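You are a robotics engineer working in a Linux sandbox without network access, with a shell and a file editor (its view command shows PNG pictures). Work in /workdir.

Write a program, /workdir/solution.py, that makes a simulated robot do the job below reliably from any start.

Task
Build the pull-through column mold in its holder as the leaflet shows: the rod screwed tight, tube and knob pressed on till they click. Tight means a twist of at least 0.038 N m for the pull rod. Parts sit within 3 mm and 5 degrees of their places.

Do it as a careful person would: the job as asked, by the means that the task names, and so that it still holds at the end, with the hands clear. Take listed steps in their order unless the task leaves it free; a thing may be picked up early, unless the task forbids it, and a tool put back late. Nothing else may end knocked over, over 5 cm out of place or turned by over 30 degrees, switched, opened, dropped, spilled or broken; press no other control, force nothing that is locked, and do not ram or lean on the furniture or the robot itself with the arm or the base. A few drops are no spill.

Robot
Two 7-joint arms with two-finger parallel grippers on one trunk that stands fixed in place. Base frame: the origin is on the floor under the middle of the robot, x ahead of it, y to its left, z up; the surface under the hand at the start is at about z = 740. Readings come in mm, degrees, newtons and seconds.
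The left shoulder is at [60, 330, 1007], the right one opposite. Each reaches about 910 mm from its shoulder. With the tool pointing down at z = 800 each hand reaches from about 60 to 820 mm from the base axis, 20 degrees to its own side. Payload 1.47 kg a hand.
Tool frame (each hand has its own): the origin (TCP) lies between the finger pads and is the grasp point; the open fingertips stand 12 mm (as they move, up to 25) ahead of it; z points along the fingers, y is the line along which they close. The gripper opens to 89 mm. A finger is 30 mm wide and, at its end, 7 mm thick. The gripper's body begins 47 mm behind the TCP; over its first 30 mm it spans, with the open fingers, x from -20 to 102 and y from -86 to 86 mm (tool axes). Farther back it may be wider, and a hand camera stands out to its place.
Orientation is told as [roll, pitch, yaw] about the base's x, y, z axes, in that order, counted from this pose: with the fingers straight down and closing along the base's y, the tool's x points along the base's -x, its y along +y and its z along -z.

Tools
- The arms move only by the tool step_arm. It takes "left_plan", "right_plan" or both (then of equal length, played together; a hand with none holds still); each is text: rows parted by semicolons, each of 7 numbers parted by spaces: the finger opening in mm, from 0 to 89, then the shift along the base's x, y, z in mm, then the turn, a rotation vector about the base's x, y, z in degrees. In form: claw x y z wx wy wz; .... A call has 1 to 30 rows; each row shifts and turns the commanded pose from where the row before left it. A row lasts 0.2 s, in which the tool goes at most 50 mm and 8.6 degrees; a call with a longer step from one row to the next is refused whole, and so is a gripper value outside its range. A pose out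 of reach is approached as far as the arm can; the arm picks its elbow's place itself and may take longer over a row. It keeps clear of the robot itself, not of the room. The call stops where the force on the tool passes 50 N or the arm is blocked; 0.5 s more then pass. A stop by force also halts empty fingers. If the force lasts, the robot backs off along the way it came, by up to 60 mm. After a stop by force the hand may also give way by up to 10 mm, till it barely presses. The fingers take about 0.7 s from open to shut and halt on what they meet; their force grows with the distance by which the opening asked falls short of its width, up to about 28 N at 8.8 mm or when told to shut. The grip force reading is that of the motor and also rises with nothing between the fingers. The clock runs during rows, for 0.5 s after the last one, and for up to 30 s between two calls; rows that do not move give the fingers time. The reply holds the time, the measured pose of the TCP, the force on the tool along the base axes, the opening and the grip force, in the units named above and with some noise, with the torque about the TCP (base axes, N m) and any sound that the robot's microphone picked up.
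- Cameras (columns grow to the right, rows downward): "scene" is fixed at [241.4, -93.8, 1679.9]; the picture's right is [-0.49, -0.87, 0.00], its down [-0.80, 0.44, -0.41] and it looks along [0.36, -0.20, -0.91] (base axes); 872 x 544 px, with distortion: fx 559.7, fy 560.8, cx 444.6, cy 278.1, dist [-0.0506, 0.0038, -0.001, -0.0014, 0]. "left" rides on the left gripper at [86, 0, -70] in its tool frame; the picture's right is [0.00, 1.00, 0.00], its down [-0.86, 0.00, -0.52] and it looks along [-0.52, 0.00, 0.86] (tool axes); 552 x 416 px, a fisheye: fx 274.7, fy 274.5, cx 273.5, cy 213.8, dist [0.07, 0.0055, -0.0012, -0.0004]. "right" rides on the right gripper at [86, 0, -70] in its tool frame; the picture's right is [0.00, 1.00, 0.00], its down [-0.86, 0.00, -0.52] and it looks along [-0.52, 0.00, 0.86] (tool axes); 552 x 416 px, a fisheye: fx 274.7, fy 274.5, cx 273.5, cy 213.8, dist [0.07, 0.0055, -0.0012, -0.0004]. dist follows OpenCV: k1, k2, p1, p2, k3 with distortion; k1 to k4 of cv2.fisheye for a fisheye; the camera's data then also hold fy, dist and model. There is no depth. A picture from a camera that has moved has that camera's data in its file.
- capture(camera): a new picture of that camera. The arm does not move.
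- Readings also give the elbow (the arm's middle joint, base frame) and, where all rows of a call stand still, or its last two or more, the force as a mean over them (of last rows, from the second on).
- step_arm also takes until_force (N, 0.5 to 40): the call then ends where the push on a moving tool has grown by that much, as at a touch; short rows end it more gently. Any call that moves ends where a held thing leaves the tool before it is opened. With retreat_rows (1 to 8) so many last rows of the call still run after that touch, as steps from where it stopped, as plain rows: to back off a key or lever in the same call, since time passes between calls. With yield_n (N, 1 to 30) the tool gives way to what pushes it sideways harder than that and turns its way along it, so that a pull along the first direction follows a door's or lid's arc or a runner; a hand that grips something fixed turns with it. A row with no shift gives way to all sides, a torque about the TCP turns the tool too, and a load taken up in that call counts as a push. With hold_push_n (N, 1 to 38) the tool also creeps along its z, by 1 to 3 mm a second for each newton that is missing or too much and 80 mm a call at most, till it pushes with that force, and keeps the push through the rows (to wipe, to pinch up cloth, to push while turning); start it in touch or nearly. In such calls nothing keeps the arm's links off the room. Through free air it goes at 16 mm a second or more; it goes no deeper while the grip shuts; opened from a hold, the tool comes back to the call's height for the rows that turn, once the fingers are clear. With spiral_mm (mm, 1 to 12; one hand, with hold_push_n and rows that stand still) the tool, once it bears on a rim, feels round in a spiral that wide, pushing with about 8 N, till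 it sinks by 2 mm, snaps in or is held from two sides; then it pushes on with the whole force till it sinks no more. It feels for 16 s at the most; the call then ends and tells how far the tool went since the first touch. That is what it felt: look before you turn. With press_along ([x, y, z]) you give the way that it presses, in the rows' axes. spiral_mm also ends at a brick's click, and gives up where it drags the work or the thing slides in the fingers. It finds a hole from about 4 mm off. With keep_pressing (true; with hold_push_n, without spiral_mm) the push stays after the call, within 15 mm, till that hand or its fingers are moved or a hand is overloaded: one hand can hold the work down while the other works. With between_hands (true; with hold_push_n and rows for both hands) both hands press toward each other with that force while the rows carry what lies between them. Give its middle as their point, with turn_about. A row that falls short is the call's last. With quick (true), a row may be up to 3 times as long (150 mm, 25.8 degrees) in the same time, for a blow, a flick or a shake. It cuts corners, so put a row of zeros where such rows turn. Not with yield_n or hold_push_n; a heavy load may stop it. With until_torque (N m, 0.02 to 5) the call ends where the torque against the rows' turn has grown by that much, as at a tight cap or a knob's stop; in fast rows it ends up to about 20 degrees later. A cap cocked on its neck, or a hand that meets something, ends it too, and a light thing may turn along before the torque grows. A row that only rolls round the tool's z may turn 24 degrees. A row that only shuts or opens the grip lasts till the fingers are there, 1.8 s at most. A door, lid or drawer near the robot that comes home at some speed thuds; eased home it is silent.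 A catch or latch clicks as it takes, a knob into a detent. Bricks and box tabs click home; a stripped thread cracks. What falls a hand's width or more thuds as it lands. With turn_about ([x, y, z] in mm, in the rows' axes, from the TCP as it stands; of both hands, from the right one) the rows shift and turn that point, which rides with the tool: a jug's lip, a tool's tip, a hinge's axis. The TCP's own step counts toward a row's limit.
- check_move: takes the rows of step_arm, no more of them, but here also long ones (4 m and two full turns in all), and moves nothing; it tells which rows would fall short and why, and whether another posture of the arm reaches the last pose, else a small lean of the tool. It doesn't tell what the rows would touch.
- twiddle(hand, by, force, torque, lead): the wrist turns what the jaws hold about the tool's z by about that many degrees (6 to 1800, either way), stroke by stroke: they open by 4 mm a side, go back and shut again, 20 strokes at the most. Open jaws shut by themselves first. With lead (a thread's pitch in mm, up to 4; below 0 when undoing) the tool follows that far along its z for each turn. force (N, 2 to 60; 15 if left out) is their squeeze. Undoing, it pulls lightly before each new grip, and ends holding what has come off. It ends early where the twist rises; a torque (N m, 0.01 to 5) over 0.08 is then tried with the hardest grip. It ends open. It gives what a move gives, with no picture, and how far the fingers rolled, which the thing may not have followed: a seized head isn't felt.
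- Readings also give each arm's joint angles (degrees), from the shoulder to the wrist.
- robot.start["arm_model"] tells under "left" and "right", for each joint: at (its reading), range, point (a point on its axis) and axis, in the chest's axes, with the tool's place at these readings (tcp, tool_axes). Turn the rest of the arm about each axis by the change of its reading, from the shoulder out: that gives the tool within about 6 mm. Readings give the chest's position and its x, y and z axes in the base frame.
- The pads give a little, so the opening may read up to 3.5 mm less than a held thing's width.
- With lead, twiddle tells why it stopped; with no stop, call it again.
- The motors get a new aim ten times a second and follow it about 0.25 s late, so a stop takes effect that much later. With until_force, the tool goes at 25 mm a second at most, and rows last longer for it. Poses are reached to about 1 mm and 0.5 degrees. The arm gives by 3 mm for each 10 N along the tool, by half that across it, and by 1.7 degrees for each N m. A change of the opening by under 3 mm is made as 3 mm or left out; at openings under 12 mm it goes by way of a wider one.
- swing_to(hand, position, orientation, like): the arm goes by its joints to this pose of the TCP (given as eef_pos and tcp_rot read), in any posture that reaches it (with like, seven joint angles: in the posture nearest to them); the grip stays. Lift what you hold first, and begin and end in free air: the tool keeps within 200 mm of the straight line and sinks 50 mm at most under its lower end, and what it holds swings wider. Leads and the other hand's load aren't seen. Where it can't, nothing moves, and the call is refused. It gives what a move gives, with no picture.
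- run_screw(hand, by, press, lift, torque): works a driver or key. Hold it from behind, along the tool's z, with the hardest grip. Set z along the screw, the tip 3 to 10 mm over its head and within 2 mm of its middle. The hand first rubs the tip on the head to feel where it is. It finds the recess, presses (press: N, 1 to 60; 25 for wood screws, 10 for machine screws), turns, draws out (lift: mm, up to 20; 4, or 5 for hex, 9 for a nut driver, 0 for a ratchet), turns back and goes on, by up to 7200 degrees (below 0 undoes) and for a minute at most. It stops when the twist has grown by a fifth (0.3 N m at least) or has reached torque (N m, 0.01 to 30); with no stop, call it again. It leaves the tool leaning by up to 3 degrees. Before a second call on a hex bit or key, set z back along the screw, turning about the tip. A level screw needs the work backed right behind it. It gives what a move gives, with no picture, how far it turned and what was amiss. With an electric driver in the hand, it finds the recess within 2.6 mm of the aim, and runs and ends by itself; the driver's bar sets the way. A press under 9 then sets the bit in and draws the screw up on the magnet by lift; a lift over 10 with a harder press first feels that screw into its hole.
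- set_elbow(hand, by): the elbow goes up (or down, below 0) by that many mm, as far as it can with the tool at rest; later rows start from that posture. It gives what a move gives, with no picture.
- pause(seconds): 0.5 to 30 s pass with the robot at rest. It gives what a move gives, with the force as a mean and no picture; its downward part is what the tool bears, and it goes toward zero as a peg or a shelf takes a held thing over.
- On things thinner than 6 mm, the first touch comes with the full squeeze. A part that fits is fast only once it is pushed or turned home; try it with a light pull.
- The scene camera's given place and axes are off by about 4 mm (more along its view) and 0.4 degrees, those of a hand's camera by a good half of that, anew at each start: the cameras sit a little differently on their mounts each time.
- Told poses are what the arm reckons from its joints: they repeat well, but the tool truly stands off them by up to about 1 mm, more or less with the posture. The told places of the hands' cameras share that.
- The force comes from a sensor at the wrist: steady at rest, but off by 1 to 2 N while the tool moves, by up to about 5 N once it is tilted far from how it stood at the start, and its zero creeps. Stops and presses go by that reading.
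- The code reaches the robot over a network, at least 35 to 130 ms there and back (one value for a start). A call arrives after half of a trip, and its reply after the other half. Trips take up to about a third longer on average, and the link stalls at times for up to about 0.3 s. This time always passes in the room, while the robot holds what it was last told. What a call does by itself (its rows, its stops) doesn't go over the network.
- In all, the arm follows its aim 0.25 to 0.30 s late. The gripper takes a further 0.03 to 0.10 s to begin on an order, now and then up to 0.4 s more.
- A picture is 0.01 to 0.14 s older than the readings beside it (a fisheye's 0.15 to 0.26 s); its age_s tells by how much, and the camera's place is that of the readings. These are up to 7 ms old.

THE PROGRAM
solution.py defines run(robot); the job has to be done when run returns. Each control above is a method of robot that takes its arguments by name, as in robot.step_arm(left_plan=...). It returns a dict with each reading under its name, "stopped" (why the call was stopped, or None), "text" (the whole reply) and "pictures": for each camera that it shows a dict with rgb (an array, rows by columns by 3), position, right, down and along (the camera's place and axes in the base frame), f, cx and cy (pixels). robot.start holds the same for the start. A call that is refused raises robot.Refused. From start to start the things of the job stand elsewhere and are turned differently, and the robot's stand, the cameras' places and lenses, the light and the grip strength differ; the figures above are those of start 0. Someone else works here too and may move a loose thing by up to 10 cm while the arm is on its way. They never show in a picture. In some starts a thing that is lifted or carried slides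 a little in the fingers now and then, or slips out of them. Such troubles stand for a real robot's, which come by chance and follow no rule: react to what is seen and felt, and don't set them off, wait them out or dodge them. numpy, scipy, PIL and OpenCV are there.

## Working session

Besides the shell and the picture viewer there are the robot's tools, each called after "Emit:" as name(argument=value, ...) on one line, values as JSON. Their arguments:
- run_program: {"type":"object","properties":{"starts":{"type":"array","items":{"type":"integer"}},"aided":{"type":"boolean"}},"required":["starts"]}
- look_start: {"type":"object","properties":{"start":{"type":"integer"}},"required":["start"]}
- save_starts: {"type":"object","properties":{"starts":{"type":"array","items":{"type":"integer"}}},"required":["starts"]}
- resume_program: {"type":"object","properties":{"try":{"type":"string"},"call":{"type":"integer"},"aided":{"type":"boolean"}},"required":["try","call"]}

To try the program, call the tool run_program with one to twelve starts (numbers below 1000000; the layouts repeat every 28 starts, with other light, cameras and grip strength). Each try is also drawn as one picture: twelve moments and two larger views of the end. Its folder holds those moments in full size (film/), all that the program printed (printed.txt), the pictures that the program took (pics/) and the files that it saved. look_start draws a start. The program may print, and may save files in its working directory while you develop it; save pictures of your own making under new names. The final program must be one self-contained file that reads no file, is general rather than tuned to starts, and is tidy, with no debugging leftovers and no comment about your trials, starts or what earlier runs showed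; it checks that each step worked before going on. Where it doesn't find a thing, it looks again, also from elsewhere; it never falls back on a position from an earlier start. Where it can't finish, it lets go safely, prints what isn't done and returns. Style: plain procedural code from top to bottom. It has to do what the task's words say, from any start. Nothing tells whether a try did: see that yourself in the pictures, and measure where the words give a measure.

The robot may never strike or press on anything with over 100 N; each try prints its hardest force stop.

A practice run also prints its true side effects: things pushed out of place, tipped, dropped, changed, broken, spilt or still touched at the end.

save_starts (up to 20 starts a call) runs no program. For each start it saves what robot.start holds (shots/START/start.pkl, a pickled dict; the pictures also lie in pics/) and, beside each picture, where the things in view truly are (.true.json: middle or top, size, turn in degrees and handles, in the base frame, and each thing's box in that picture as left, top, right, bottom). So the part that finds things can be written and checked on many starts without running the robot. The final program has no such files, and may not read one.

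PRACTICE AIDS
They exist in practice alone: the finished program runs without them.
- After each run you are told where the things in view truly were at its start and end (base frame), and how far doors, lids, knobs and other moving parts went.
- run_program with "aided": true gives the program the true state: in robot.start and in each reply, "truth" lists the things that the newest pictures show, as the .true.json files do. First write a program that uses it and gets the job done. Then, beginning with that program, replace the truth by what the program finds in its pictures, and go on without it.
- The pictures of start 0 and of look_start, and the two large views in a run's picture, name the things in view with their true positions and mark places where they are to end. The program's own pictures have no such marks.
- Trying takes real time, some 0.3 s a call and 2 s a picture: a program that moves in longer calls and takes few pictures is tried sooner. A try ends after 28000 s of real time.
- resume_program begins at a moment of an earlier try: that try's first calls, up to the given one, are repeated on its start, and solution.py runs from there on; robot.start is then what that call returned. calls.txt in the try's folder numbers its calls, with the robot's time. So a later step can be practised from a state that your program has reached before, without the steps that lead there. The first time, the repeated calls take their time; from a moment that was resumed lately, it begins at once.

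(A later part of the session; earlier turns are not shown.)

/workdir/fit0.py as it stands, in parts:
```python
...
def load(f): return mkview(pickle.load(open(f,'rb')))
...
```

```bash
cd /workdir; cat v.py
```

```text
"""Builds the pull-through column mold in its holder, with the right hand and its camera.

Every part is found by fitting a model of it to pictures, taken with a grip that
is checked against everything else on the table, measured again in the fingers,
felt into its seat and then looked at.  Lengths are in mm and angles in degrees.
A pose is a 4 x 4 matrix; a part's own frame lies in the middle of its underside.
"""
import itertools
import types

import cv2
import numpy as np
from numpy.linalg import inv, norm
from scipy import ndimage
from scipy.spatial.transform import Rotation

ORDER = ["cup", "screen", "rod", "tube", "lid", "cone", "knob"]

# The outline of each thing, ring by ring: (height, radius) or (height, half x, half y).
RINGS = {
    "holder": [(0, 0, 0), (0, 44, 49), (20, 44, 49), (20, 29.7, 29.7), (10, 29.7, 29.7), (10, 0, 0)],
    "block": [(0, 0, 0), (0, 50, 24), (30, 50, 24), (30, 0, 0)],
    "cup": [(0, 0, 0), (0, 28.7, 28.7), (25, 28.7, 28.7), (25, 25.5, 25.5), (9, 25.5, 25.5),
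            (9, 21.3, 21.3), (5, 21.3, 21.3), (5, 0, 0)],
    "screen": [(0, 0, 0), (0, 20.9, 20.9), (3, 20.9, 20.9), (3, 7.5), (20, 7.5), (20, 2.9), (10, 2.9), (10, 0)],
    "rod": [(0, 0), (0, 2.5), (10, 2.5), (10, 4), (145, 4), (145, 2.5), (155, 2.5), (155, 0)],
    "tube": [(0, 22.7, 22.7), (0, 25, 25), (100, 25, 25), (100, 22.7, 22.7), (0, 22.7, 22.7), (0, 25, 25)],
    "lid": [(6, 8.5), (6, 19, 19), (0, 19, 19), (0, 21.3, 21.3), (6, 21.3, 21.3), (6, 24.8, 24.8),
            (16, 24.8, 24.8), (16, 8.5), (6, 8.5), (6, 19, 19)],
    "cone": [(0, 4.5), (0, 7.5), (14, 7.5), (14, 11.7), (17.5, 11.7), (34, 25.7), (44, 25.7), (44, 24),
             (35, 24), (16, 4.5), (0, 4.5), (0, 7.5)],
    "knob": [(0, 0), (0, 11.6), (19, 11.6), (22, 9.3), (22, 0)],
    "finger": [(0, 0, 0), (0, 14.5, 20), (2, 14.5, 20), (2, 15.5, 21), (7, 15.5, 21), (7, 0, 0)],
}
COLOUR = {"holder": "brown", "block": "pale", "cup": "teal", "screen": "orange", "rod": "pale",
          "tube": "pale", "lid": "teal", "cone": "pale", "knob": "black"}
# The tilts at which a thing can rest on the table, the likeliest first.
RESTS = {"holder": [0], "block": [0], "cup": [0, 90, 180], "screen": [0, 128], "rod": [90], "tube": [90, 0],
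         "lid": [0, 90, 180], "cone": [0, 62, 180], "knob": [0, 90]}
ROUND = ("rod", "cone", "knob")

DOWN = np.diag([-1.0, 1, -1, 1])

# What the program knows at the moment.
now = types.SimpleNamespace()


# ---------------------------------------------------------------- geometry

def frame(shift=(0, 0, 0), turn=(0, 0, 0)):
    """The pose with this origin and this rotation vector."""
    pose = np.eye(4)
    pose[:3, :3] = cv2.Rodrigues(np.radians(np.array(turn, float)))[0]
    pose[:3, 3] = shift
    return pose


def turn_of(pose):
    return Rotation.from_matrix(pose[:3, :3]).as_rotvec(degrees=True)


def tilt_of(pose):
    return np.degrees(np.arccos(np.clip(pose[2, 2], -1, 1)))


def apply(pose, points):
    return np.asarray(points, float) @ pose[:3, :3].T + pose[:3, 3]


def unit(vectors):
    return vectors / np.maximum(norm(vectors, axis=-1, keepdims=True), 1e-9)


def loft(rings):
    """A model from its rings: pieces of edge with the faces on both sides, triangles and surface points."""
    angle = np.radians(np.arange(0, 360, 7.5))
    circle = np.c_[np.cos(angle), np.sin(angle)]
    square = circle / np.abs(circle).max(1, keepdims=True)
    corner = np.array([np.c_[circle * ring[1] if len(ring) == 2 else square * ring[1:], np.full(48, ring[0])]
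                       for ring in rings])
    beside = np.roll(corner, -1, 1)
    normal = unit(np.cross(beside[1:] - corner[:-1], corner[1:] - beside[:-1]))
    edges = [((corner[k] + beside[k]) / 2, beside[k] - corner[k], normal[k - 1], normal[k])
             for k in range(1, len(rings) - 1)]
    surface = [corner[1:-1].reshape(-1, 3)]
    for k, rise in enumerate(np.diff(corner, axis=0)):
        count = int(norm(rise, axis=1).min() / 3) + 1
        for share in (np.arange(count) + 0.5) / count:
            surface.append(corner[k] + share * rise)
            if abs(rise[0, 2]) > 2:
                edges.append((surface[-1], rise / count, normal[k], np.roll(normal[k], 1, 0)))
    surface = np.concatenate(surface)
    surface = surface[np.unique(np.round(surface / 2.5), axis=0, return_index=True)[1]]
    few = corner[:, 6::12] if all(len(ring) == 3 for ring in rings) else corner
    next_few = np.roll(few, -1, 1)
    triangles = np.concatenate([np.stack([few[:-1], next_few[:-1], next_few[1:]], 2),
                                np.stack([few[:-1], next_few[1:], few[1:]], 2)]).reshape(-1, 3, 3)
    point, along, face_a, face_b = (np.concatenate(column) for column in zip(*edges))
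    corners = few.reshape(-1, 3)
    return dict(point=point, along=along, face_a=face_a, face_b=face_b, triangles=triangles, surface=surface,
                corners=corners, middle=(corners.max(0) + corners.min(0)) / 2, half=np.ptp(corners, axis=0) / 2)


MODEL = {name: loft(rings) for name, rings in RINGS.items()}


def middle_of(name, pose):
    return apply(pose, MODEL[name]["middle"])


def resting(name, tilt, yaw, place):
    """The pose of a thing that rests on the table with its middle over a place."""
    pose = frame(turn=(0, 0, yaw)) @ frame(turn=(0, tilt, 0))
    lowest = apply(pose, MODEL[name]["corners"])[:, 2].min()
    return frame([*(place[:2] - middle_of(name, pose)[:2]), now.table - lowest]) @ pose


def fingertip(opening):
    """How far the fingertips stand ahead of the TCP."""
    return np.sqrt(55 ** 2 - (opening / 2 - 9) ** 2) - 30


def hand_boxes(opening):
    """The hand as boxes in the tool's frame, each as its lowest and its highest corner."""
    gap, tip = opening / 2, fingertip(opening)
    finger = [(15.5, gap, gap + 7, tip - 42, tip), (8, gap, gap + 13, tip - 42, tip - 10),
              (14, gap - 4, gap + 26, -50, tip - 36), (14, 0, gap + 41, -90, -42)]
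    boxes = [[(-x, y0, z0), (x, y1, z1)] for x, y0, y1, z0, z1 in finger]
    boxes += [[(-x, -y1, z0), (x, -y0, z1)] for x, y0, y1, z0, z1 in finger]
    boxes += [[(-24, -52, -85), (24, 52, -47)], [(-38, -52, -160), (38, 52, -85)], [(-53, -17, -118), (0, 17, -83)],
              [(72, -16, -101), (109, 16, -65)], [(30, -16, -132), (90, 16, -90)], [(-45, -45, -300), (45, 45, -160)]]
    return np.array(boxes, float)


def box_corners(boxes):
    return np.stack([boxes[:, pick, [0, 1, 2]] for pick in itertools.product((0, 1), repeat=3)], 1)


# ---------------------------------------------------------------- pictures

def project(view, points):
    """Where points in the camera's frame lie in its picture."""
    off_axis = np.hypot(points[..., 0], points[..., 1])
    angle = np.arctan2(off_axis, points[..., 2])
    bent = angle * np.polyval([*view["dist"][3::-1], 1], angle ** 2) / np.maximum(off_axis, 1e-9)
    return points[..., :2] * bent[..., None] * (view["f"], view["fy"]) + (view["cx"], view["cy"])


def to_camera(view):
    return inv(view["tool"] @ now.mount)


def pixels(view, points):
    return project(view, apply(to_camera(view), points))


def value_at(image, places):
    """An image's values at these pixels, and those of its border for pixels outside of it."""
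    places = np.clip(places + 0.5, 0, (image.shape[1] - 1, image.shape[0] - 1)).astype(int)
    return image[places[..., 1], places[..., 0]]


def outline(places):
    return cv2.convexHull(places.astype(np.float32))[:, 0]


def ramp(values, low, high):
    return np.clip((values - low) / (high - low), 0, 1)


def develop(view, margin=5):
    """Balance a picture on the table's wood, sort its pixels by colour and mark those the hand leaves free."""
    view["image"] = cv2.GaussianBlur(view["rgb"] * np.float32((110, 90, 60) / now.wood), (0, 0), 0.7)
    red, green, blue = np.log((cv2.GaussianBlur(view["image"], (0, 0), 0.7) + 1) / np.float32((111, 91, 61))).transpose(2, 0, 1)
    tape = ramp(blue - green, 0.45, 0.55) * ramp(green - red, 0.25, 0.35)
    teal = ramp(green - red, 0.35, 0.55) * (1 - tape)
    orange = ramp(red - blue, 0.22, 0.42) * ramp(red - green, 0.05, 0.15)
    brown = ramp(red + 0.7 * blue - 1.7 * green, 0.03, 0.12) * ramp(green, -0.2, -0.5) * (1 - orange)
    plain = (1 - teal) * (1 - orange) * (1 - brown)
    dark = ramp(green - 0.7 * (blue - red), -0.65, -0.9)
    pale = ramp(blue - red, 0.14, 0.3)
    view.update(teal=teal, orange=orange, brown=brown, black=(1 - teal) * (1 - 0.4 * np.maximum(brown, orange)) * ramp(green - 0.7 * (blue - red), -0.5, -0.85),
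                pale=plain * pale * (1 - tape) * ramp(green, -0.9, -0.6),
                table=np.maximum(plain * (1 - pale) * (1 - dark), cv2.dilate(tape, np.ones((5, 5)))))
    hand = np.ones(red.shape, np.uint8)
    cv2.circle(hand, (int(view["cx"]), int(view["cy"])), 325, 0, -1)
    for corners in box_corners(hand_boxes(view["opening"])[:8]):
        cv2.fillConvexPoly(hand, outline(project(view, apply(inv(now.mount), corners))).astype(int), 1)
    hand[int(project(view, apply(inv(now.mount), (17, 0, -47)))[1]):] = 1
    view["free"] = np.float32(1 - cv2.dilate(hand, np.ones((2 * margin + 1,) * 2, np.uint8)))
    view["free"][[0, -1]] = view["free"][:, [0, -1]] = 0


def finger_poses(opening):
    """The poses of both fingers' models in the tool's frame."""
    return [frame((0, side * opening / 2, fingertip(opening) - 21), (-90 * side, 0, 0)) for side in (-1, 1)]


def hidden(points, triangles):
    """Which points lie behind one of the triangles, all in the camera's frame."""
    side_a, side_b, back = triangles[:, 1] - triangles[:, 0], triangles[:, 2] - triangles[:, 0], -triangles[:, 0]
    normal = np.cross(side_a, side_b)
    facing = -points @ normal.T
    facing[np.abs(facing) < 1e-9] = 1e-9
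    a = points @ np.cross(side_b, back).T / facing
    b = points @ np.cross(back, side_a).T / facing
    share = (back * normal).sum(1) / facing
    return ((a >= 0) & (b >= 0) & (a + b <= 1) & (share > 0) & (share < 1 - 0.6 / norm(points, axis=1)[:, None])).any(1)


def edges_in_view(view, name, pose, others):
    """The pieces of a model's outline and creases that a picture should show; the pose is in the camera's frame."""
    model = MODEL[name]
    sight = unit(inv(pose)[:3, 3] - model["point"])
    a, b = (sight * model["face_a"]).sum(1), (sight * model["face_b"]).sum(1)
    crease = (model["face_a"] * model["face_b"]).sum(1) < 0.85
    shown = ((a > 0) != (b > 0)) | (crease & (np.minimum(a, b) > 0.12))
    points = apply(pose, model["point"])
    if name == "finger":
        shown &= (apply(now.mount, points)[:, 2] > fingertip(view["opening"]) - 22) & (model["point"][:, 2] != 2)
    else:
        shown &= value_at(view["free"], project(view, points)) > 0
    shown = np.flatnonzero(shown)
    for other, where in [(name, pose)] + [(other, to_camera(view) @ where) for other, where in others.items()]:
        off = norm(np.cross(unit(points[shown]), middle_of(other, where)), axis=1)
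        near = off < norm(MODEL[other]["half"])
        shown = np.setdiff1d(shown, shown[near][hidden(points[shown[near]], apply(where, MODEL[other]["triangles"]))])
    return model["point"][shown], model["along"][shown]


def match_edges(view, points, alongs, reach):
    """For each piece of edge: the picture's nearest edge, the way across it, its clearness and the piece's length."""
    start, end = project(view, points - alongs / 2), project(view, points + alongs / 2)
    place, along = project(view, points), unit(end - start)
    across = along[:, ::-1] * (-1, 1)
    steps = np.arange(-reach - 1, reach + 1.1, 0.5)
    profile = 0
    for aside in (-1.5, 0, 1.5):
        line = np.float32((place + aside * along)[:, None] + steps[:, None] * across[:, None])
        profile = profile + cv2.remap(view["image"], line, None, cv2.INTER_CUBIC, borderMode=cv2.BORDER_REPLICATE) / 3
    slope = norm(profile[:, 2:] - profile[:, :-2], axis=2)
    peak = (slope[:, 1:-1] >= slope[:, 2:]) & (slope[:, 1:-1] > slope[:, :-2])
    worth = peak * np.sqrt(slope[:, 1:-1]) * np.exp(-(steps[2:-2] / reach) ** 2)
    best = worth.argmax(1)
    before, top, after = (slope[np.arange(len(best)), best + k] for k in range(3))
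    offset = steps[best + 2] + np.clip(0.25 * (before - after) / np.minimum(before - 2 * top + after, -1e-6), -1, 1)
    return (place + offset[:, None] * across, across, ramp(top, 1.5, 8) * (worth.max(1) > 0),
            np.minimum(norm(end - start, axis=1), 6))


def align(items, poses_for, leeway, reaches):
    """Vary some numbers, from zero and within about their leeway, till models lie on the pictures' edges.

    An item is a picture, a model's name and the things that may hide it; poses_for gives each item's pose in
    the camera's frame.  Returns the numbers and, for each item, the lengths of edge that fit and that do not.
    """
    numbers = np.zeros(len(leeway))
    stiffness = np.diag(np.array(leeway, float) ** -2)
    lengths = np.zeros((len(items), 2))
    for reach in reaches:
        poses = poses_for(numbers)
        if reach in (reaches[0], 2):
            edges = {k: edges_in_view(view, name, poses[k], others) for k, (view, name, others) in enumerate(items)}
            edges = {k: edge for k, edge in edges.items() if len(edge[0])}
        if not edges:
            return numbers, lengths
        found, across, clear, length = map(np.concatenate, zip(*(
            match_edges(items[k][0], apply(poses[k], point), along @ poses[k][:3, :3].T, reach)
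            for k, (point, along) in edges.items())))

        def misses(trial):
            moved = poses_for(trial)
            places = np.concatenate([project(items[k][0], apply(moved[k], edge[0])) for k, edge in edges.items()])
            return ((places - found) * across).sum(1)

        miss = misses(numbers)
        gradient = np.array([misses(numbers + step) - miss for step in 0.01 * np.eye(len(numbers))]).T / 0.01
        for _ in range(4):
            weight = clear * length / 3 / (1 + (4 * miss / reach) ** 2)
            change = -np.linalg.solve(gradient.T * weight @ gradient + stiffness,
                                      gradient.T @ (weight * miss) + stiffness @ numbers)
            numbers, miss = numbers + change, miss + gradient @ change
    owner = np.concatenate([np.full(len(edge[0]), k) for k, edge in edges.items()])
    good = clear * (np.abs(miss) < 0.9)
    np.add.at(lengths, owner, np.c_[good, 1 - good] * length[:, None])
    return numbers, lengths


def fit(name, pose, views, leeway, axes=np.eye(4), others=None, reaches=(6, 4, 2, 1.5, 1.5)):
    """Fit a thing's pose to pictures, with leeway along and about some axes through its middle.

    Returns the pose, the share of its edges that fit, and their length less half of those that do not,
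    counted in lengths of its outline.
    """
    pivot = axes.copy()
    pivot[:3, 3] = middle_of(name, pose)
    cameras = [to_camera(view) for view in views]
    others = {other: where for other, where in (now.poses if others is None else others).items() if other != name}

    def moved(numbers):
        return pivot @ frame(numbers[:3], numbers[3:]) @ inv(pivot) @ pose

    numbers, lengths = align([(view, name, others) for view in views],
                             lambda numbers: np.array(cameras) @ moved(numbers), leeway, reaches)
    pose = moved(numbers)
    good, bad = lengths.sum(0)
    rim = sum(cv2.arcLength(outline(pixels(view, apply(pose, MODEL[name]["corners"]))), True)
              for view, length in zip(views, lengths) if length.any())
    return pose, good / (good + bad + 1), (good - bad / 2) / (rim + 1)


def overlap(name, pose, views, shifts, on_table=False):
    """For each shift of a thing: how far the pictures show its colour inside its outline and not around it."""
    model = MODEL[name]
    coloured = 30 if name == "block" else 0  # the block's sides mirror the table
    surface, corners = (points[points[:, 2] >= coloured] for points in (model["surface"], model["corners"]))
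    surface, corners = apply(pose, surface[::len(surface) // 70 + 1]), apply(pose, corners)
    middle = middle_of(name, pose)
    sums = np.zeros((4, len(shifts)))
    for view in views:
        inside, rim = pixels(view, surface), outline(pixels(view, corners))
        run = np.r_[0, np.cumsum(norm(np.roll(rim, -1, 0) - rim, axis=1))]
        rim = np.array([np.interp(np.arange(32) / 32 * run[-1], run, [*axis, axis[0]]) for axis in rim.T]).T
        outward = unit(np.roll(rim, -1, 0) - np.roll(rim, 1, 0))[:, ::-1] * (1, -1)
        moves = (pixels(view, middle + shifts) - pixels(view, middle))[:, None]
        for row, places in ((0, inside + unit(rim.mean(0) - inside) + moves), (2, rim + 2.5 * outward + moves)):
            free, value = value_at(view["free"], places), value_at(view[COLOUR[name]], places)
            if row and on_table:
                value = 0.7 * value + 0.3 * (1 - value_at(view["table"], places))
            sums[row:row + 2] += (free * value).mean(1), free.mean(1)
    return sums[0] / (sums[1] + 0.1) - (sums[2] + 0.05) / (sums[3] + 0.1)


def best_overlap(name, poses, views, shifts, on_table=False):
    """The best of some poses, each with each of some shifts, and its score."""
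    scores = np.array([overlap(name, pose, views, shifts, on_table) for pose in poses]) - 0.001 * norm(shifts, axis=1)
    pose, shift = np.unravel_index(scores.argmax(), scores.shape)
    return frame(shifts[shift]) @ poses[pose], scores.max()


def grid(*axes):
    return np.stack(np.meshgrid(*axes, indexing="ij"), -1).reshape(-1, len(axes)).astype(float)


def turned(name, pose, turn):
    """A thing's pose after a turn about its middle."""
    middle = middle_of(name, pose)
    return frame(middle, turn) @ frame(-middle) @ pose


# ---------------------------------------------------------------- finding things on the table

FLOOR_X, FLOOR_Y = np.arange(160, 1100, 4), np.arange(-900, 300, 4)
FLOOR_SHAPE = (len(FLOOR_X), len(FLOOR_Y))


def mosaic(views, colour, height):
    """How much of a colour the pictures show over each cell of the table, on average, at a height."""
    cells = grid(FLOOR_X, FLOOR_Y, [height])
    total = count = 0
    for view in views:
        places = pixels(view, cells)
        free = value_at(view["free"], places)
        total, count = total + free * value_at(view[colour], places), count + free
    return (total / (count + 0.3)).reshape(FLOOR_SHAPE)


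def without_others(view, name):
    """A picture in which the other known parts no longer count for this thing's colour."""
    colour = view[COLOUR[name]].copy()
    for other, pose in now.poses.items():
        if other not in (name, "holder", "rod"):
            cv2.fillConvexPoly(colour, outline(pixels(view, apply(pose, MODEL[other]["corners"]))).round().astype(int), 0.2)
    return {**view, COLOUR[name]: colour}


def search(name, views, floor):
    """The pose in which the pictures show a thing on the table, or None, and how sure that is."""
    model = MODEL[name]
    views = [without_others(view, name) for view in views]
    seen = floor * mosaic(views, COLOUR[name], now.table + min(2 * model["half"][2], 35) - 5)
    size = model["half"][1] / 4
    blobs = ndimage.gaussian_filter(seen, size / 2) - ndimage.gaussian_filter(seen, size * 1.6)
    peaks = np.argwhere((blobs == ndimage.maximum_filter(blobs, int(1.5 * size) + 1)) & (blobs > 0.1))
    span = model["half"].max() * np.linspace(-0.48, 0.48, 9)
    guesses = []
    for i, j in sorted(peaks, key=lambda peak: -blobs[tuple(peak)])[:10]:
        place = np.array([FLOOR_X[i], FLOOR_Y[j], now.table])
        near = [view for view in views if value_at(view["free"], pixels(view, place))]
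        on_holder = name in ORDER and norm(place - now.poses["holder"][:3, 3]) < 60
        for tilt in RESTS[name]:
            period = 360 if tilt % 180 else 1 if name in ROUND else 90 if name in ORDER else 180
            poses = [resting(name, tilt, yaw, place) for yaw in range(0, period, 15)]
            shifts = grid(span, span, (0, 10, 20) if on_holder else [0])
            guesses.append((*best_overlap(name, poses, near, shifts, True), near, tilt))
    results = [(None, 0)]
    for pose, score, near, tilt in sorted(guesses, key=lambda guess: -guess[1])[:6]:
        if score > 0.2:
            poses = [turned(name, pose, (0, 0, yaw)) for yaw in (0, -4, 4, -8, 8)]
            pose, score = best_overlap(name, poses, near, grid(span / 3, span / 3, [0]), True)
            pose = fit(name, pose, near, (10, 10, 1, 0.5, 0.5, 10), reaches=(7, 5, 3, 2))[0]
            pose, _, evidence = fit(name, pose, near, (3, 3, 2, 1, 1, 3), reaches=(2, 1.5, 1.5))
            results.append((pose, score + evidence / 2 + 0.1 * (tilt == RESTS[name][0])))
    return max(results, key=lambda result: result[1])


def rod_in_block(views):
    """The rod's pose if it stands in one of the block's holes, or None, and how sure that is."""
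    if "block" not in now.poses:
        return None, 0
    holes = [frame((*apply(now.poses["block"], (x, 0, 0))[:2], now.table + 4)) for x in (-31.5, 31.5)]
    fits = [fit("rod", hole, views, (1, 1, 1, 0.5, 0.5, 0.01), reaches=(3, 2, 1.5)) for hole in holes]
    pose, share, _ = max(fits, key=lambda result: result[1])
    return pose, 2 * share


def map_clutter(views, floor):
    """Points on whatever else stands on the table: all that no picture shows to be open air or a known thing."""
    levels = np.arange(3, 300, 6)
    cells = grid(FLOOR_X, FLOOR_Y, [now.table])
    height = np.full(len(cells), levels[-1])
    ranges = []
    for view in views:
        reach = np.float32(view["table"] > 0.5) * 1e4
        for name, pose in now.poses.items():
            patch = np.zeros(reach.shape, np.uint8)
            cv2.fillConvexPoly(patch, outline(pixels(view, apply(pose, MODEL[name]["corners"]))).round().astype(int), 1)
            far = norm(apply(to_camera(view) @ pose, MODEL[name]["corners"]), axis=1).max()
            reach = np.maximum(reach, cv2.dilate(patch, np.ones((5, 5))) * (far + 10))
        ranges.append(reach * view["free"])
    for level in levels[:-1]:
        for view, reach in zip(views, ranges):
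            solid = np.flatnonzero(height > level)
            points = apply(to_camera(view), cells[solid] + (0, 0, level))
            height[solid[norm(points, axis=1) < value_at(reach, project(view, points))]] = level
    table = cv2.fillConvexPoly(np.zeros(FLOOR_SHAPE, np.uint8), outline(np.argwhere(floor)[:, ::-1]).astype(int), 1)
    table = ndimage.binary_erosion(table, iterations=6)
    height = ndimage.grey_opening(height.reshape(FLOOR_SHAPE), 3) * table
    now.open_floor = table & (height < 5)
    solid = height[:, :, None] > levels
    solid = solid | np.roll(solid, 1, 2)
    i, j, k = np.nonzero(solid & ~ndimage.binary_erosion(solid, border_value=1))
    now.clutter = np.c_[FLOOR_X[i], FLOOR_Y[j], now.table + levels[k]]


def open_table(views):
    """The cells of the table, but for the large things on it."""
    covered = ndimage.gaussian_filter(mosaic(views, "table", now.table), 2) < 0.5
    patches, _ = ndimage.label(~ndimage.grey_opening(covered, 30))
    return patches == np.bincount(patches[patches > 0]).argmax()


def take_stock(views):
    """Find the block and all parts that are not yet in place, and map everything else."""
    floor = open_table(views)
    loose = [name for name in ("screen", "cup", "lid", "knob", "tube", "block", "cone", "rod") if name not in now.built]
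    now.poses = {name: pose for name, pose in now.poses.items() if name not in loose}
    sure = dict.fromkeys(loose, 0)
    for wanted in (1.2, 0.9):
        for name in loose:
            if name not in now.poses:
                pose, sure[name] = rod_in_block(views) if name == "rod" else search(name, views, floor)
                if sure[name] > wanted:
                    now.poses[name] = pose
    now.sure = sure
    map_clutter(views, floor)
```

```bash
cd /workdir; cat off.py; echo ------; cat h3.py; echo ------; cat lib1.py; echo -----; cat e14.py; ls runs
```

```text
import pickle,sys,time,glob
exec(open('/workdir/v.py').read())
np.set_printoptions(precision=2,suppress=True,linewidth=200)
TN={'cup':'foot cup','lid':'guide lid','screen':'pattern screen','knob':'pull knob','tube':'square tube','cone':'pouring cone','block':'parts block','rod':'pull rod'}
def loadview(f):
    p=pickle.load(open(f,'rb'));T=np.eye(4);T[:3,:3]=p['tcp'][1];T[:3,3]=p['tcp'][0]
    C=np.eye(4);C[:3,:3]=Rotation.from_matrix(np.array([p['right'],p['down'],p['along']]).T).as_matrix();C[:3,3]=p['position']
    p['tool']=T;p['cam']=C;p.setdefault('opening',88.8);return p
def setup(V,margin=12):
    now.mount=inv(V[0]['tool'])@V[0]['cam'];now.table=740;now.poses={}
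    G=grid(range(400,750,12),range(-650,-50,12),[740]);W=[]
    for v in V:
        uv=pixels(v,G);ok=(uv[:,0]>10)&(uv[:,0]<540)&(uv[:,1]>10)&(uv[:,1]<235);W.append(value_at(v['rgb'],uv[ok]))
    now.wood=np.median(np.concatenate(W),0)
    for v in V: develop(v,margin)
def truth(V):
    T={}
    for v in V:
        for t in (v['truth']['things'] if isinstance(v['truth'],dict) else v['truth']): T[t['name']]=t
    return T
def classes(v):
    im=sum(v[k][...,None]*np.array(c) for k,c in dict(teal=(255,255,0),orange=(0,128,255),brown=(0,0,200),black=(200,0,200),pale=(255,255,255),table=(0,110,0)).items())
    return np.clip(im*(.4+.6*v['free'][...,None]),0,255).astype(np.uint8)
def bright(v): return np.clip((np.maximum(v['image'],0)/230.)**.7*255,0,255).astype(np.uint8)[:,:,::-1].copy()
def overlay(v,poses,z=1,c=None,half=None,others=None):
    if c is None: M=np.array([[z,0,0],[0,z,0.]]);size=(int(552*z),int(416*z))
    else: z=200/half;M=np.array([[z,0,200-z*c[0]],[0,z,200-z*c[1]]]);size=(400,400)
    im=cv2.warpAffine(bright(v),M,size,flags=cv2.INTER_CUBIC)
    for n,T in (poses.items() if isinstance(poses,dict) else poses):
        P=to_camera(v)@T;pt,_=edges_in_view(v,n,P,{k:w for k,w in (others if others is not None else now.poses).items() if k!=n})
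        for u in project(v,apply(P,pt)): cv2.circle(im,tuple(np.round((M[:,:2]@u+M[:,2])*16).astype(int)),10,(0,0,255),-1,cv2.LINE_AA,4)
    return im
def sheet(ims,f='/workdir/w/a.png',n=3):
    ims=list(ims)
    while len(ims)%n: ims.append(ims[0]*0)
    cv2.imwrite(f,np.vstack([np.hstack(ims[k:k+n]) for k in range(0,len(ims),n)]))
------
from off import *
import pickle
ims=[];W={}
for d in sorted(glob.glob('runs/017*')):
    V=[loadview(f'{d}/s{k}.pkl') for k in range(6)];setup(V);T=truth(V);t0=time.time();now.built=[]
    now.poses['holder'],s=search('holder',V,open_table(V))
    take_stock(V)
    off=np.median([middle_of(n,P)-T[TN[n]]['centre'] for n,P in now.poses.items() if n in TN],0)
    print(d[8:],round(time.time()-t0),'%.2f'%s,*['%s %.2f %s'%(n,now.sure[n],'%.0f'%norm(middle_of(n,now.poses[n])-T[TN[n]]['centre']-off) if n in now.poses else 'NONE') for n in now.sure],len(now.clutter))
    im=np.zeros((*FLOOR_SHAPE,3),np.uint8);im[now.open_floor]=(0,70,0)
    C=now.clutter[np.argsort(now.clutter[:,2])];im[((C[:,0]-160)//4).astype(int),((C[:,1]+900)//4).astype(int)]=cv2.applyColorMap(np.clip((C[:,2]-740)*2,0,255).astype(np.uint8)[None],cv2.COLORMAP_JET)[0]
    for n,P in now.poses.items():
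        C=apply(P,MODEL[n]['surface']);im[((C[:,0]-160)//4).astype(int),((C[:,1]+900)//4).astype(int)]=160
    ims.append(cv2.resize(im[::-1,::-1],None,fx=1.4,fy=1.4))
    W[d[14:]]=dict(poses=now.poses,clutter=now.clutter,open_floor=now.open_floor)
sheet(ims,n=4);pickle.dump(W,open('w/worlds.pkl','wb'))
------
import numpy as np, cv2, pickle, time
from scipy.spatial.transform import Rotation as Rot
DOWN=np.diag([-1.,1,-1])
S={}
def rv(v): return Rot.from_rotvec(v,degrees=True).as_matrix()
def ori(yaw,tilt=0,toward=None):
    a=np.radians(yaw+180 if toward is None else toward)
    return rv(tilt*np.array([np.sin(a),-np.cos(a),0]))@rv([0,0,yaw])@DOWN
def split(R,h='right'):
    z=R[:,2];ax=np.cross([0,0,-1],z);n=np.linalg.norm(ax)
    t=ax/max(n,1e-9)*np.degrees(np.arctan2(n,-z[2]))
    M=rv(t).T@R@DOWN
    yaw=np.degrees(np.arctan2(M[1,0],M[0,0]))
    lo=-20
    return np.r_[t[:2],(yaw-lo)%360+lo]
def join(a): return rv([a[0],a[1],0])@rv([0,0,a[2]])@DOWN
def pose(h='right'):
    r=S['r']; return np.array(r[h+'_eef_pos']), Rot.from_euler('xyz',r[h+'_tcp_rot'],degrees=True).as_matrix()@DOWN
def note(r,tag='',h='right'):
    S['r']=r
    if r.get('truth'): S['truth']=r['truth']
    extra=[l[:200] for l in r['text'].split('\n') if not l.startswith(('left_','right_','chest','time_s','right joints','left joints','stopped'))]
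    print(tag,r['time_s'],r[h+'_eef_pos'],r[h+'_tcp_rot'],'F',r[h+'_contact_force'],'o',r[h+'_opening'],r[h+'_grip_force'],'J',[int(x) for x in r[h+'_joint angles']],(r['stopped'] or '')[:70],*extra)
    return r
def rows(p,R,g,h='right',v=45,w=7,tail=0):
    p0,R0=pose(h)
    d=np.array(p,float)-p0;a0=split(R0,h);a1=split(R,h)
    n=int(max(1,np.ceil(np.linalg.norm(d)/v),np.ceil(np.linalg.norm(a1-a0)/w)))
    Rs=[join(a0+(a1-a0)*k/n) for k in range(n+1)]
    return [' '.join(f'{x:.3f}' for x in [g,*(d/n),*Rot.from_matrix(B@A.T).as_rotvec(degrees=True)]) for A,B in zip(Rs,Rs[1:])]+[f'{g} 0 0 0 0 0 0']*tail
def go(p,R=None,g=None,h='right',v=45,w=7,tail=0,**kw):
    if R is None: R=pose(h)[1]
    if g is None: g=S.get('g'+h,89)
    S['g'+h]=g
    rs=rows(p,R,g,h,v,w,tail)
    while rs:
        r=note(S['robot'].step_arm(**{h+'_plan':';'.join(rs[:30])},**kw),'go',h)
        rs=rs[30:]
        if r['stopped']: break
    return r
def grip(g,h='right'):
    S['g'+h]=g
    return note(S['robot'].step_arm(**{h+'_plan':f'{g} 0 0 0 0 0 0'}),'grip',h)
def shot(name,cam='right'):
    r=S['robot'].capture(camera=cam)
    if r.get('truth'): S['truth']=r['truth']
    p=dict(r['pictures'][cam]); p['tcp']=pose(); p['truth']=r.get('truth');p['opening']=S['r']['right_opening']
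    pickle.dump(p,open(name+'.pkl','wb'))
    cv2.imwrite(name+'.png',p['rgb'][:,:,::-1])
    return p
def init(robot):
    S['robot']=robot; S['r']=robot.start;S['truth']=robot.start.get('truth')
def true(name):
    T=S['truth'];T=T['things'] if isinstance(T,dict) else T
    for t in T:
        if t['name']==name: return t
-----
def tr(n):
    t=true(n); print(n,t and (t['centre'],t['yaw'],t['tilt'],t['foot_top_z']))
def run(robot):
    init(robot);S['gright']=0
    tr('pull rod');grip(30);robot.pause(seconds=2);shot('a');tr('pull rod');tr('pattern screen')
    p,R=pose();go(p+[0,0,70],R);shot('b');tr('pull rod')
003_start24
004_start0
005_start0
006_start0
007_start0
008_start0
009_start0
010_start0
011_start0
012_start0
013_start0
014_start0
015_start0
016_start0
017_start1
017_start10
017_start12
017_start17
017_start18
017_start2
017_start20
017_start21
017_start23
017_start24
017_start25
017_start26
018_start0
```

View /workdir/start0/pics/000_scene.png

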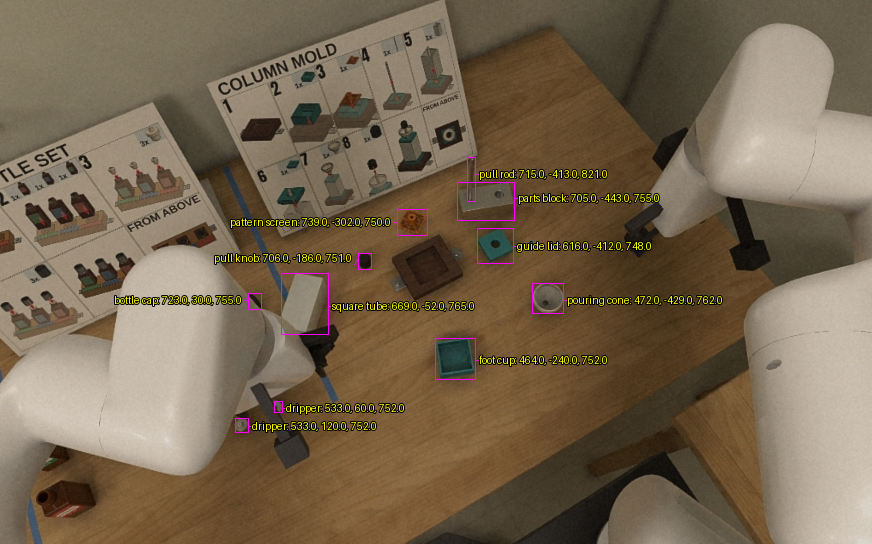

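```bash
cd /workdir; ls runs/005_start0 runs/011_start0 runs/017_start1 runs/013_start0; cat e5.py | head -40; cat mont.py; cat mk.sh; cat runs/011_start0/printed.txt | tail -30 | cut -c1-220
```

```text
runs/005_start0:
cal0.pkl
cal0.png
cal1.pkl
cal1.png
cal2.pkl
cal2.png
cal3.pkl
cal3.png
cal4.pkl
cal4.png
cal5.pkl
cal5.png
calls.txt
cone110a.pkl
cone110a.png
cone110b.pkl
cone110b.png
cone110c.pkl
cone110c.png
cone20a.pkl
cone20a.png
cone20b.pkl
cone20b.png
cone20c.pkl
cone20c.png
cup110a.pkl
cup110a.png
cup110b.pkl
cup110b.png
cup110c.pkl
cup110c.png
cup20a.pkl
cup20a.png
cup20b.pkl
cup20b.png
cup20c.pkl
cup20c.png
film
film.png
fing0.pkl
fing0.png
fing12.pkl
fing12.png
fing25.pkl
fing25.png
fing40.pkl
fing40.png
fing50.pkl
fing50.png
fing60.pkl
fing60.png
fing75.pkl
fing75.png
fing89.pkl
fing89.png
grip0.pkl
grip0.png
grip180.pkl
grip180.png
grip270.pkl
grip270.png
grip90.pkl
grip90.png
pics
printed.txt
solution.py

runs/011_start0:
calls.txt
film
film.png
pics
printed.txt
solution.py
tube_at.pkl
tube_at.png
tube_hand.pkl
tube_hand.png
tube_low.pkl
tube_low.png
tube_over.pkl
tube_over.png
tube_pre.pkl
tube_pre.png
tube_touch.pkl
tube_touch.png

runs/013_start0:
calls.txt
cone_hand.pkl
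cone_hand.png
cone_low.pkl
cone_low.png
cone_over.pkl
cone_over.png
cone_pre.pkl
cone_pre.png
cone_touch.pkl
cone_touch.png
film
film.png
lid_hand.pkl
lid_hand.png
lid_in.pkl
lid_in.png
lid_low.pkl
lid_low.png
lid_over.pkl
lid_over.png
lid_touch.pkl
lid_touch.png
pics
printed.txt
solution.py
tube_in.pkl
tube_in.png
tube_top.pkl
tube_top.png

runs/017_start1:
calls.txt
film
film.png
pics
printed.txt
s0.pkl
s0.png
s1.pkl
s1.png
s2.pkl
s2.png
s3.pkl
s3.png
s4.pkl
s4.png
s5.pkl
s5.png
solution.py
def tip(g): return -30+np.sqrt(55**2-((g-18)/2)**2)
def exact(p,R,off=0,n=6):
    p=np.array(p,float);goal=p+R[:,2]*off
    for k in range(n):
        q,Q=pose();e=goal-(q+Q[:,2]*off);a=Rot.from_matrix(R@Q.T).as_rotvec(degrees=True)
        if np.linalg.norm(e[:2])<.25 and np.linalg.norm(a)<.45: break
        if np.linalg.norm(a)<.45: go(q+e,Q)
        else: go(p,R)
def run(robot):
    init(robot)
    go([420,200,1100],ori(0),h='left')
    note(robot.swing_to(hand='right',position=[480,-330,1050],orientation=[0,0,180],like=[0,0,0,100,0,90,0]),'swing')
    for d in [.4,.4,.5,.5,.7,.7,1,-.4,-.4,-.7]: note(robot.step_arm(right_plan=f'89 {d} 0 0 0 0 0'),f'x{d}')
    for d in [.4,.4,.5,.5,.7,-.4,-.4,-.7]: note(robot.step_arm(right_plan=f'89 0 {d} 0 0 0 0'),f'y{d}')
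    for d in [.2,.2,-.2]: note(robot.step_arm(right_plan=f'89 0 0 5 0 0 0;89 {d} {d} -5 0 0 0'),f'zxy{d}')
    H=[638.55,-279.45];RH=ori(180.3)
    print('CUP')
    c=[463.35,-238.8];R=ori(159.9)
    go(c+[850],R,g=72);go(c+[775.3],R,v=20);grip(48)
    go(c+[850],R);shot('cup_hand');go(H+[850],RH);go(H+[800],RH);exact(H+[800],RH,30)
    go(H+[780],RH,v=2,until_force=4);grip(66);go(H+[860],RH);shot('cup_in')
    print('SCREEN')
    c=[739.25,-300.85];R=ori(218.4)
    go(c+[860],R,g=30);go(c+[775],R,v=20);grip(0)
    go(c+[850],R);shot('screen_hand');go(H+[850],RH);go(H+[815],RH);exact(H+[815],RH,30)
    go(H+[780],RH,v=2,until_force=4);grip(22);go(H+[860],RH);shot('screen_in');go(H+[960],RH)
    print('ROD')
    c=[715,-411.6];R=ori(180)
    go(c+[960],R,g=25);go(c+[897],R,v=20);grip(0)
    go(c+[960],R);shot('rod_hand');go(H+[960],RH);go(H+[935],RH);exact(H+[935],RH,153);shot('rod_over')
    go(H+[910],RH,v=1.5,until_force=3);shot('rod_in')
    r=note(robot.twiddle(hand='right',by=720,lead=0.8,torque=0.05),'tw');print(r['text']);print(r.keys());shot('rod_tw')
import sys,cv2,numpy as np
d=sys.argv[1];ims=[cv2.imread(f'{d}/{n}.png') for n in sys.argv[2:]]
ims=[np.clip((i/255.)**.7*255,0,255).astype(np.uint8) for i in ims]
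n=3 if len(ims)>4 else 2
while len(ims)%n: ims.append(ims[0]*0)
cv2.imwrite('/workdir/w/a.png',np.vstack([np.hstack(ims[k:k+n]) for k in range(0,len(ims),n)]))
#!/bin/bash
cat "$@" > /workdir/solution.py
grip 223.4 [637.7, -280.8, 920.7] [-0.4, -0.5, 168.5] F [-0.1, 0.2, -0.1] o 24.8 0.0 J [4, 23, 0, 93, 0, 63, 15] 
go 224.4 [637.2, -280.8, 999.9] [-0.4, -0.5, 168.5] F [0.1, 0.5, -0.7] o 24.8 0.1 J [4, 20, 0, 84, 0, 75, 16] 
go 226.9 [611.3, 0.8, 970.5] [0.2, 45.1, 139.0] F [0.1, 0.3, 0.0] o 75.1 0.1 J [47, 31, -2, 83, -47, 69, 104] 
go 228.4 [610.8, 0.4, 819.2] [0.2, 45.0, 139.3] F [-0.1, 0.1, -0.5] o 75.1 0.1 J [47, 42, -4, 88, -52, 57, 117] 
go 229.8 [649.0, -32.2, 770.1] [0.2, 45.0, 139.3] F [-0.1, 0.3, 0.2] o 75.1 0.0 J [43, 49, -7, 85, -54, 50, 117] 
grip 231.5 [648.6, -32.4, 769.7] [0.3, 44.9, 139.4] F [0.3, 0.3, 0.0] o 50.0 27.8 J [43, 49, -7, 85, -54, 50, 117] 
go 232.9 [648.1, -31.7, 829.8] [-0.2, 44.8, 138.6] F [-0.2, 0.0, -0.7] o 50.0 27.8 J [43, 42, -6, 87, -51, 54, 113] 
square tube ([670.0, -52.0, 825.0], -106.0, 90, [800.0, 850.0])
go 234.5 [648.0, -31.5, 1029.9] [0.3, 44.8, 139.1] F [0.0, 0.5, -1.5] o 50.0 28.0 J [43, 30, -4, 76, -44, 71, 95] 
go 238.1 [638.3, -285.7, 1011.3] [-0.3, -44.8, 90.2] F [-0.5, -0.1, -0.2] o 50.0 27.4 J [-8, 25, -5, 84, 45, 85, 66] 
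square tube ([638.0, -281.0, 985.0], -90.0, 180, [935.0, 1035.0])
go 244.7 [638.6, -284.8, 858.9] [0.3, -44.9, 89.9] F [-0.6, -0.3, -0.2] o 50.0 27.7 J [-7, 34, -3, 93, 49, 71, 54] 
square tube ([639.0, -279.0, 833.0], -90.0, 180, [783.0, 883.0])
go 246.9 [638.4, -285.1, 849.5] [0.4, -44.9, 89.9] F [-0.7, -0.4, 0.4] o 50.0 27.6 J [-7, 35, -3, 93, 49, 70, 53] stopped in row 8 (right hand): the force on the tool changed by as muc
square tube ([639.0, -280.0, 824.0], -90.0, 180, [774.0, 874.0])
```

```bash
cd /workdir; tail -32 runs/005_start0/solution.py; python mont.py runs/005_start0 cal0 cal1 cal2 cal3 cal4 cal5; python - <<'E'
import pickle
p=pickle.load(open('/workdir/runs/005_start0/cal0.pkl','rb'));print({k:(v if k not in('rgb','truth') else '..') for k,v in p.items()})
E
```

```text
    k=0
    for yaw in [0,90,180,270]:
        R=Rz(yaw)@DOWN
        go([H[0],H[1],980],R,tail=2)
        shot(f'cal{k}');k+=1
        if yaw in (0,180):
            go([H[0],H[1],830],R,tail=3)
            shot(f'cal{k}');k+=1
            go([H[0],H[1],980],R)
    go([450,-300,1000],Rz(90)@DOWN)
    for n,c in [('cup',[464,-240,752]),('cone',[472,-429,762])]:
        c=np.array(c,float)
        for yaw in [20,110]:
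            R=Rz(yaw)@DOWN
            go([c[0],c[1],880],R)
            p=c+R@np.array([-50,0,0]);p[2]=c[2]+45
            go(p,R,tail=3); shot(f'{n}{yaw}a')
            p=c+R@np.array([0,0,0]);p[2]=c[2]+45
            go(p,R,tail=3); shot(f'{n}{yaw}b')
            p=c+R@np.array([70,0,0]);p[2]=c[2]+45
            go(p,R,tail=3); shot(f'{n}{yaw}c')
            go([c[0],c[1],880],R)
    # gripper seen from the left camera
    go([480,-150,900],DOWN)
    go([480,170,1000],Rx(-50)@Rz(-90)@DOWN,h='left',tail=2)
    shot('grip0','left')
    go([480,-150,900],Rz(90)@DOWN,tail=2)
    shot('grip90','left')
    go([480,-150,900],Rz(180)@DOWN,tail=2)
    shot('grip180','left')
    go([480,-150,900],Rz(270)@DOWN,g=30,tail=2)
    shot('grip270','left')
{'position': array([ 565.2, -292.9, 1051.1]), 'right': array([-2.3e-03,  1.0e+00,  7.0e-04]), 'down': array([0.8567, 0.0017, 0.5157]), 'along': array([ 0.5157,  0.0019, -0.8567]), 'f': 274.7, 'cx': 273.5, 'cy': 213.8, 'fy': 274.5, 'dist': array([ 0.07  ,  0.0055, -0.0012, -0.0004]), 'model': 'fisheye', 'age_s': 0.2, 'rgb': '..', 'tcp': (array([ 649.9, -292.8,  979.9]), array([[-9.99992385e-01, -3.49065142e-03, -1.74531773e-03],
       [-3.49064610e-03,  9.99993908e-01, -6.09233293e-06],
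       [ 1.74532837e-03,  0.00000000e+00, -9.99998477e-01]])), 'truth': '..'}
```

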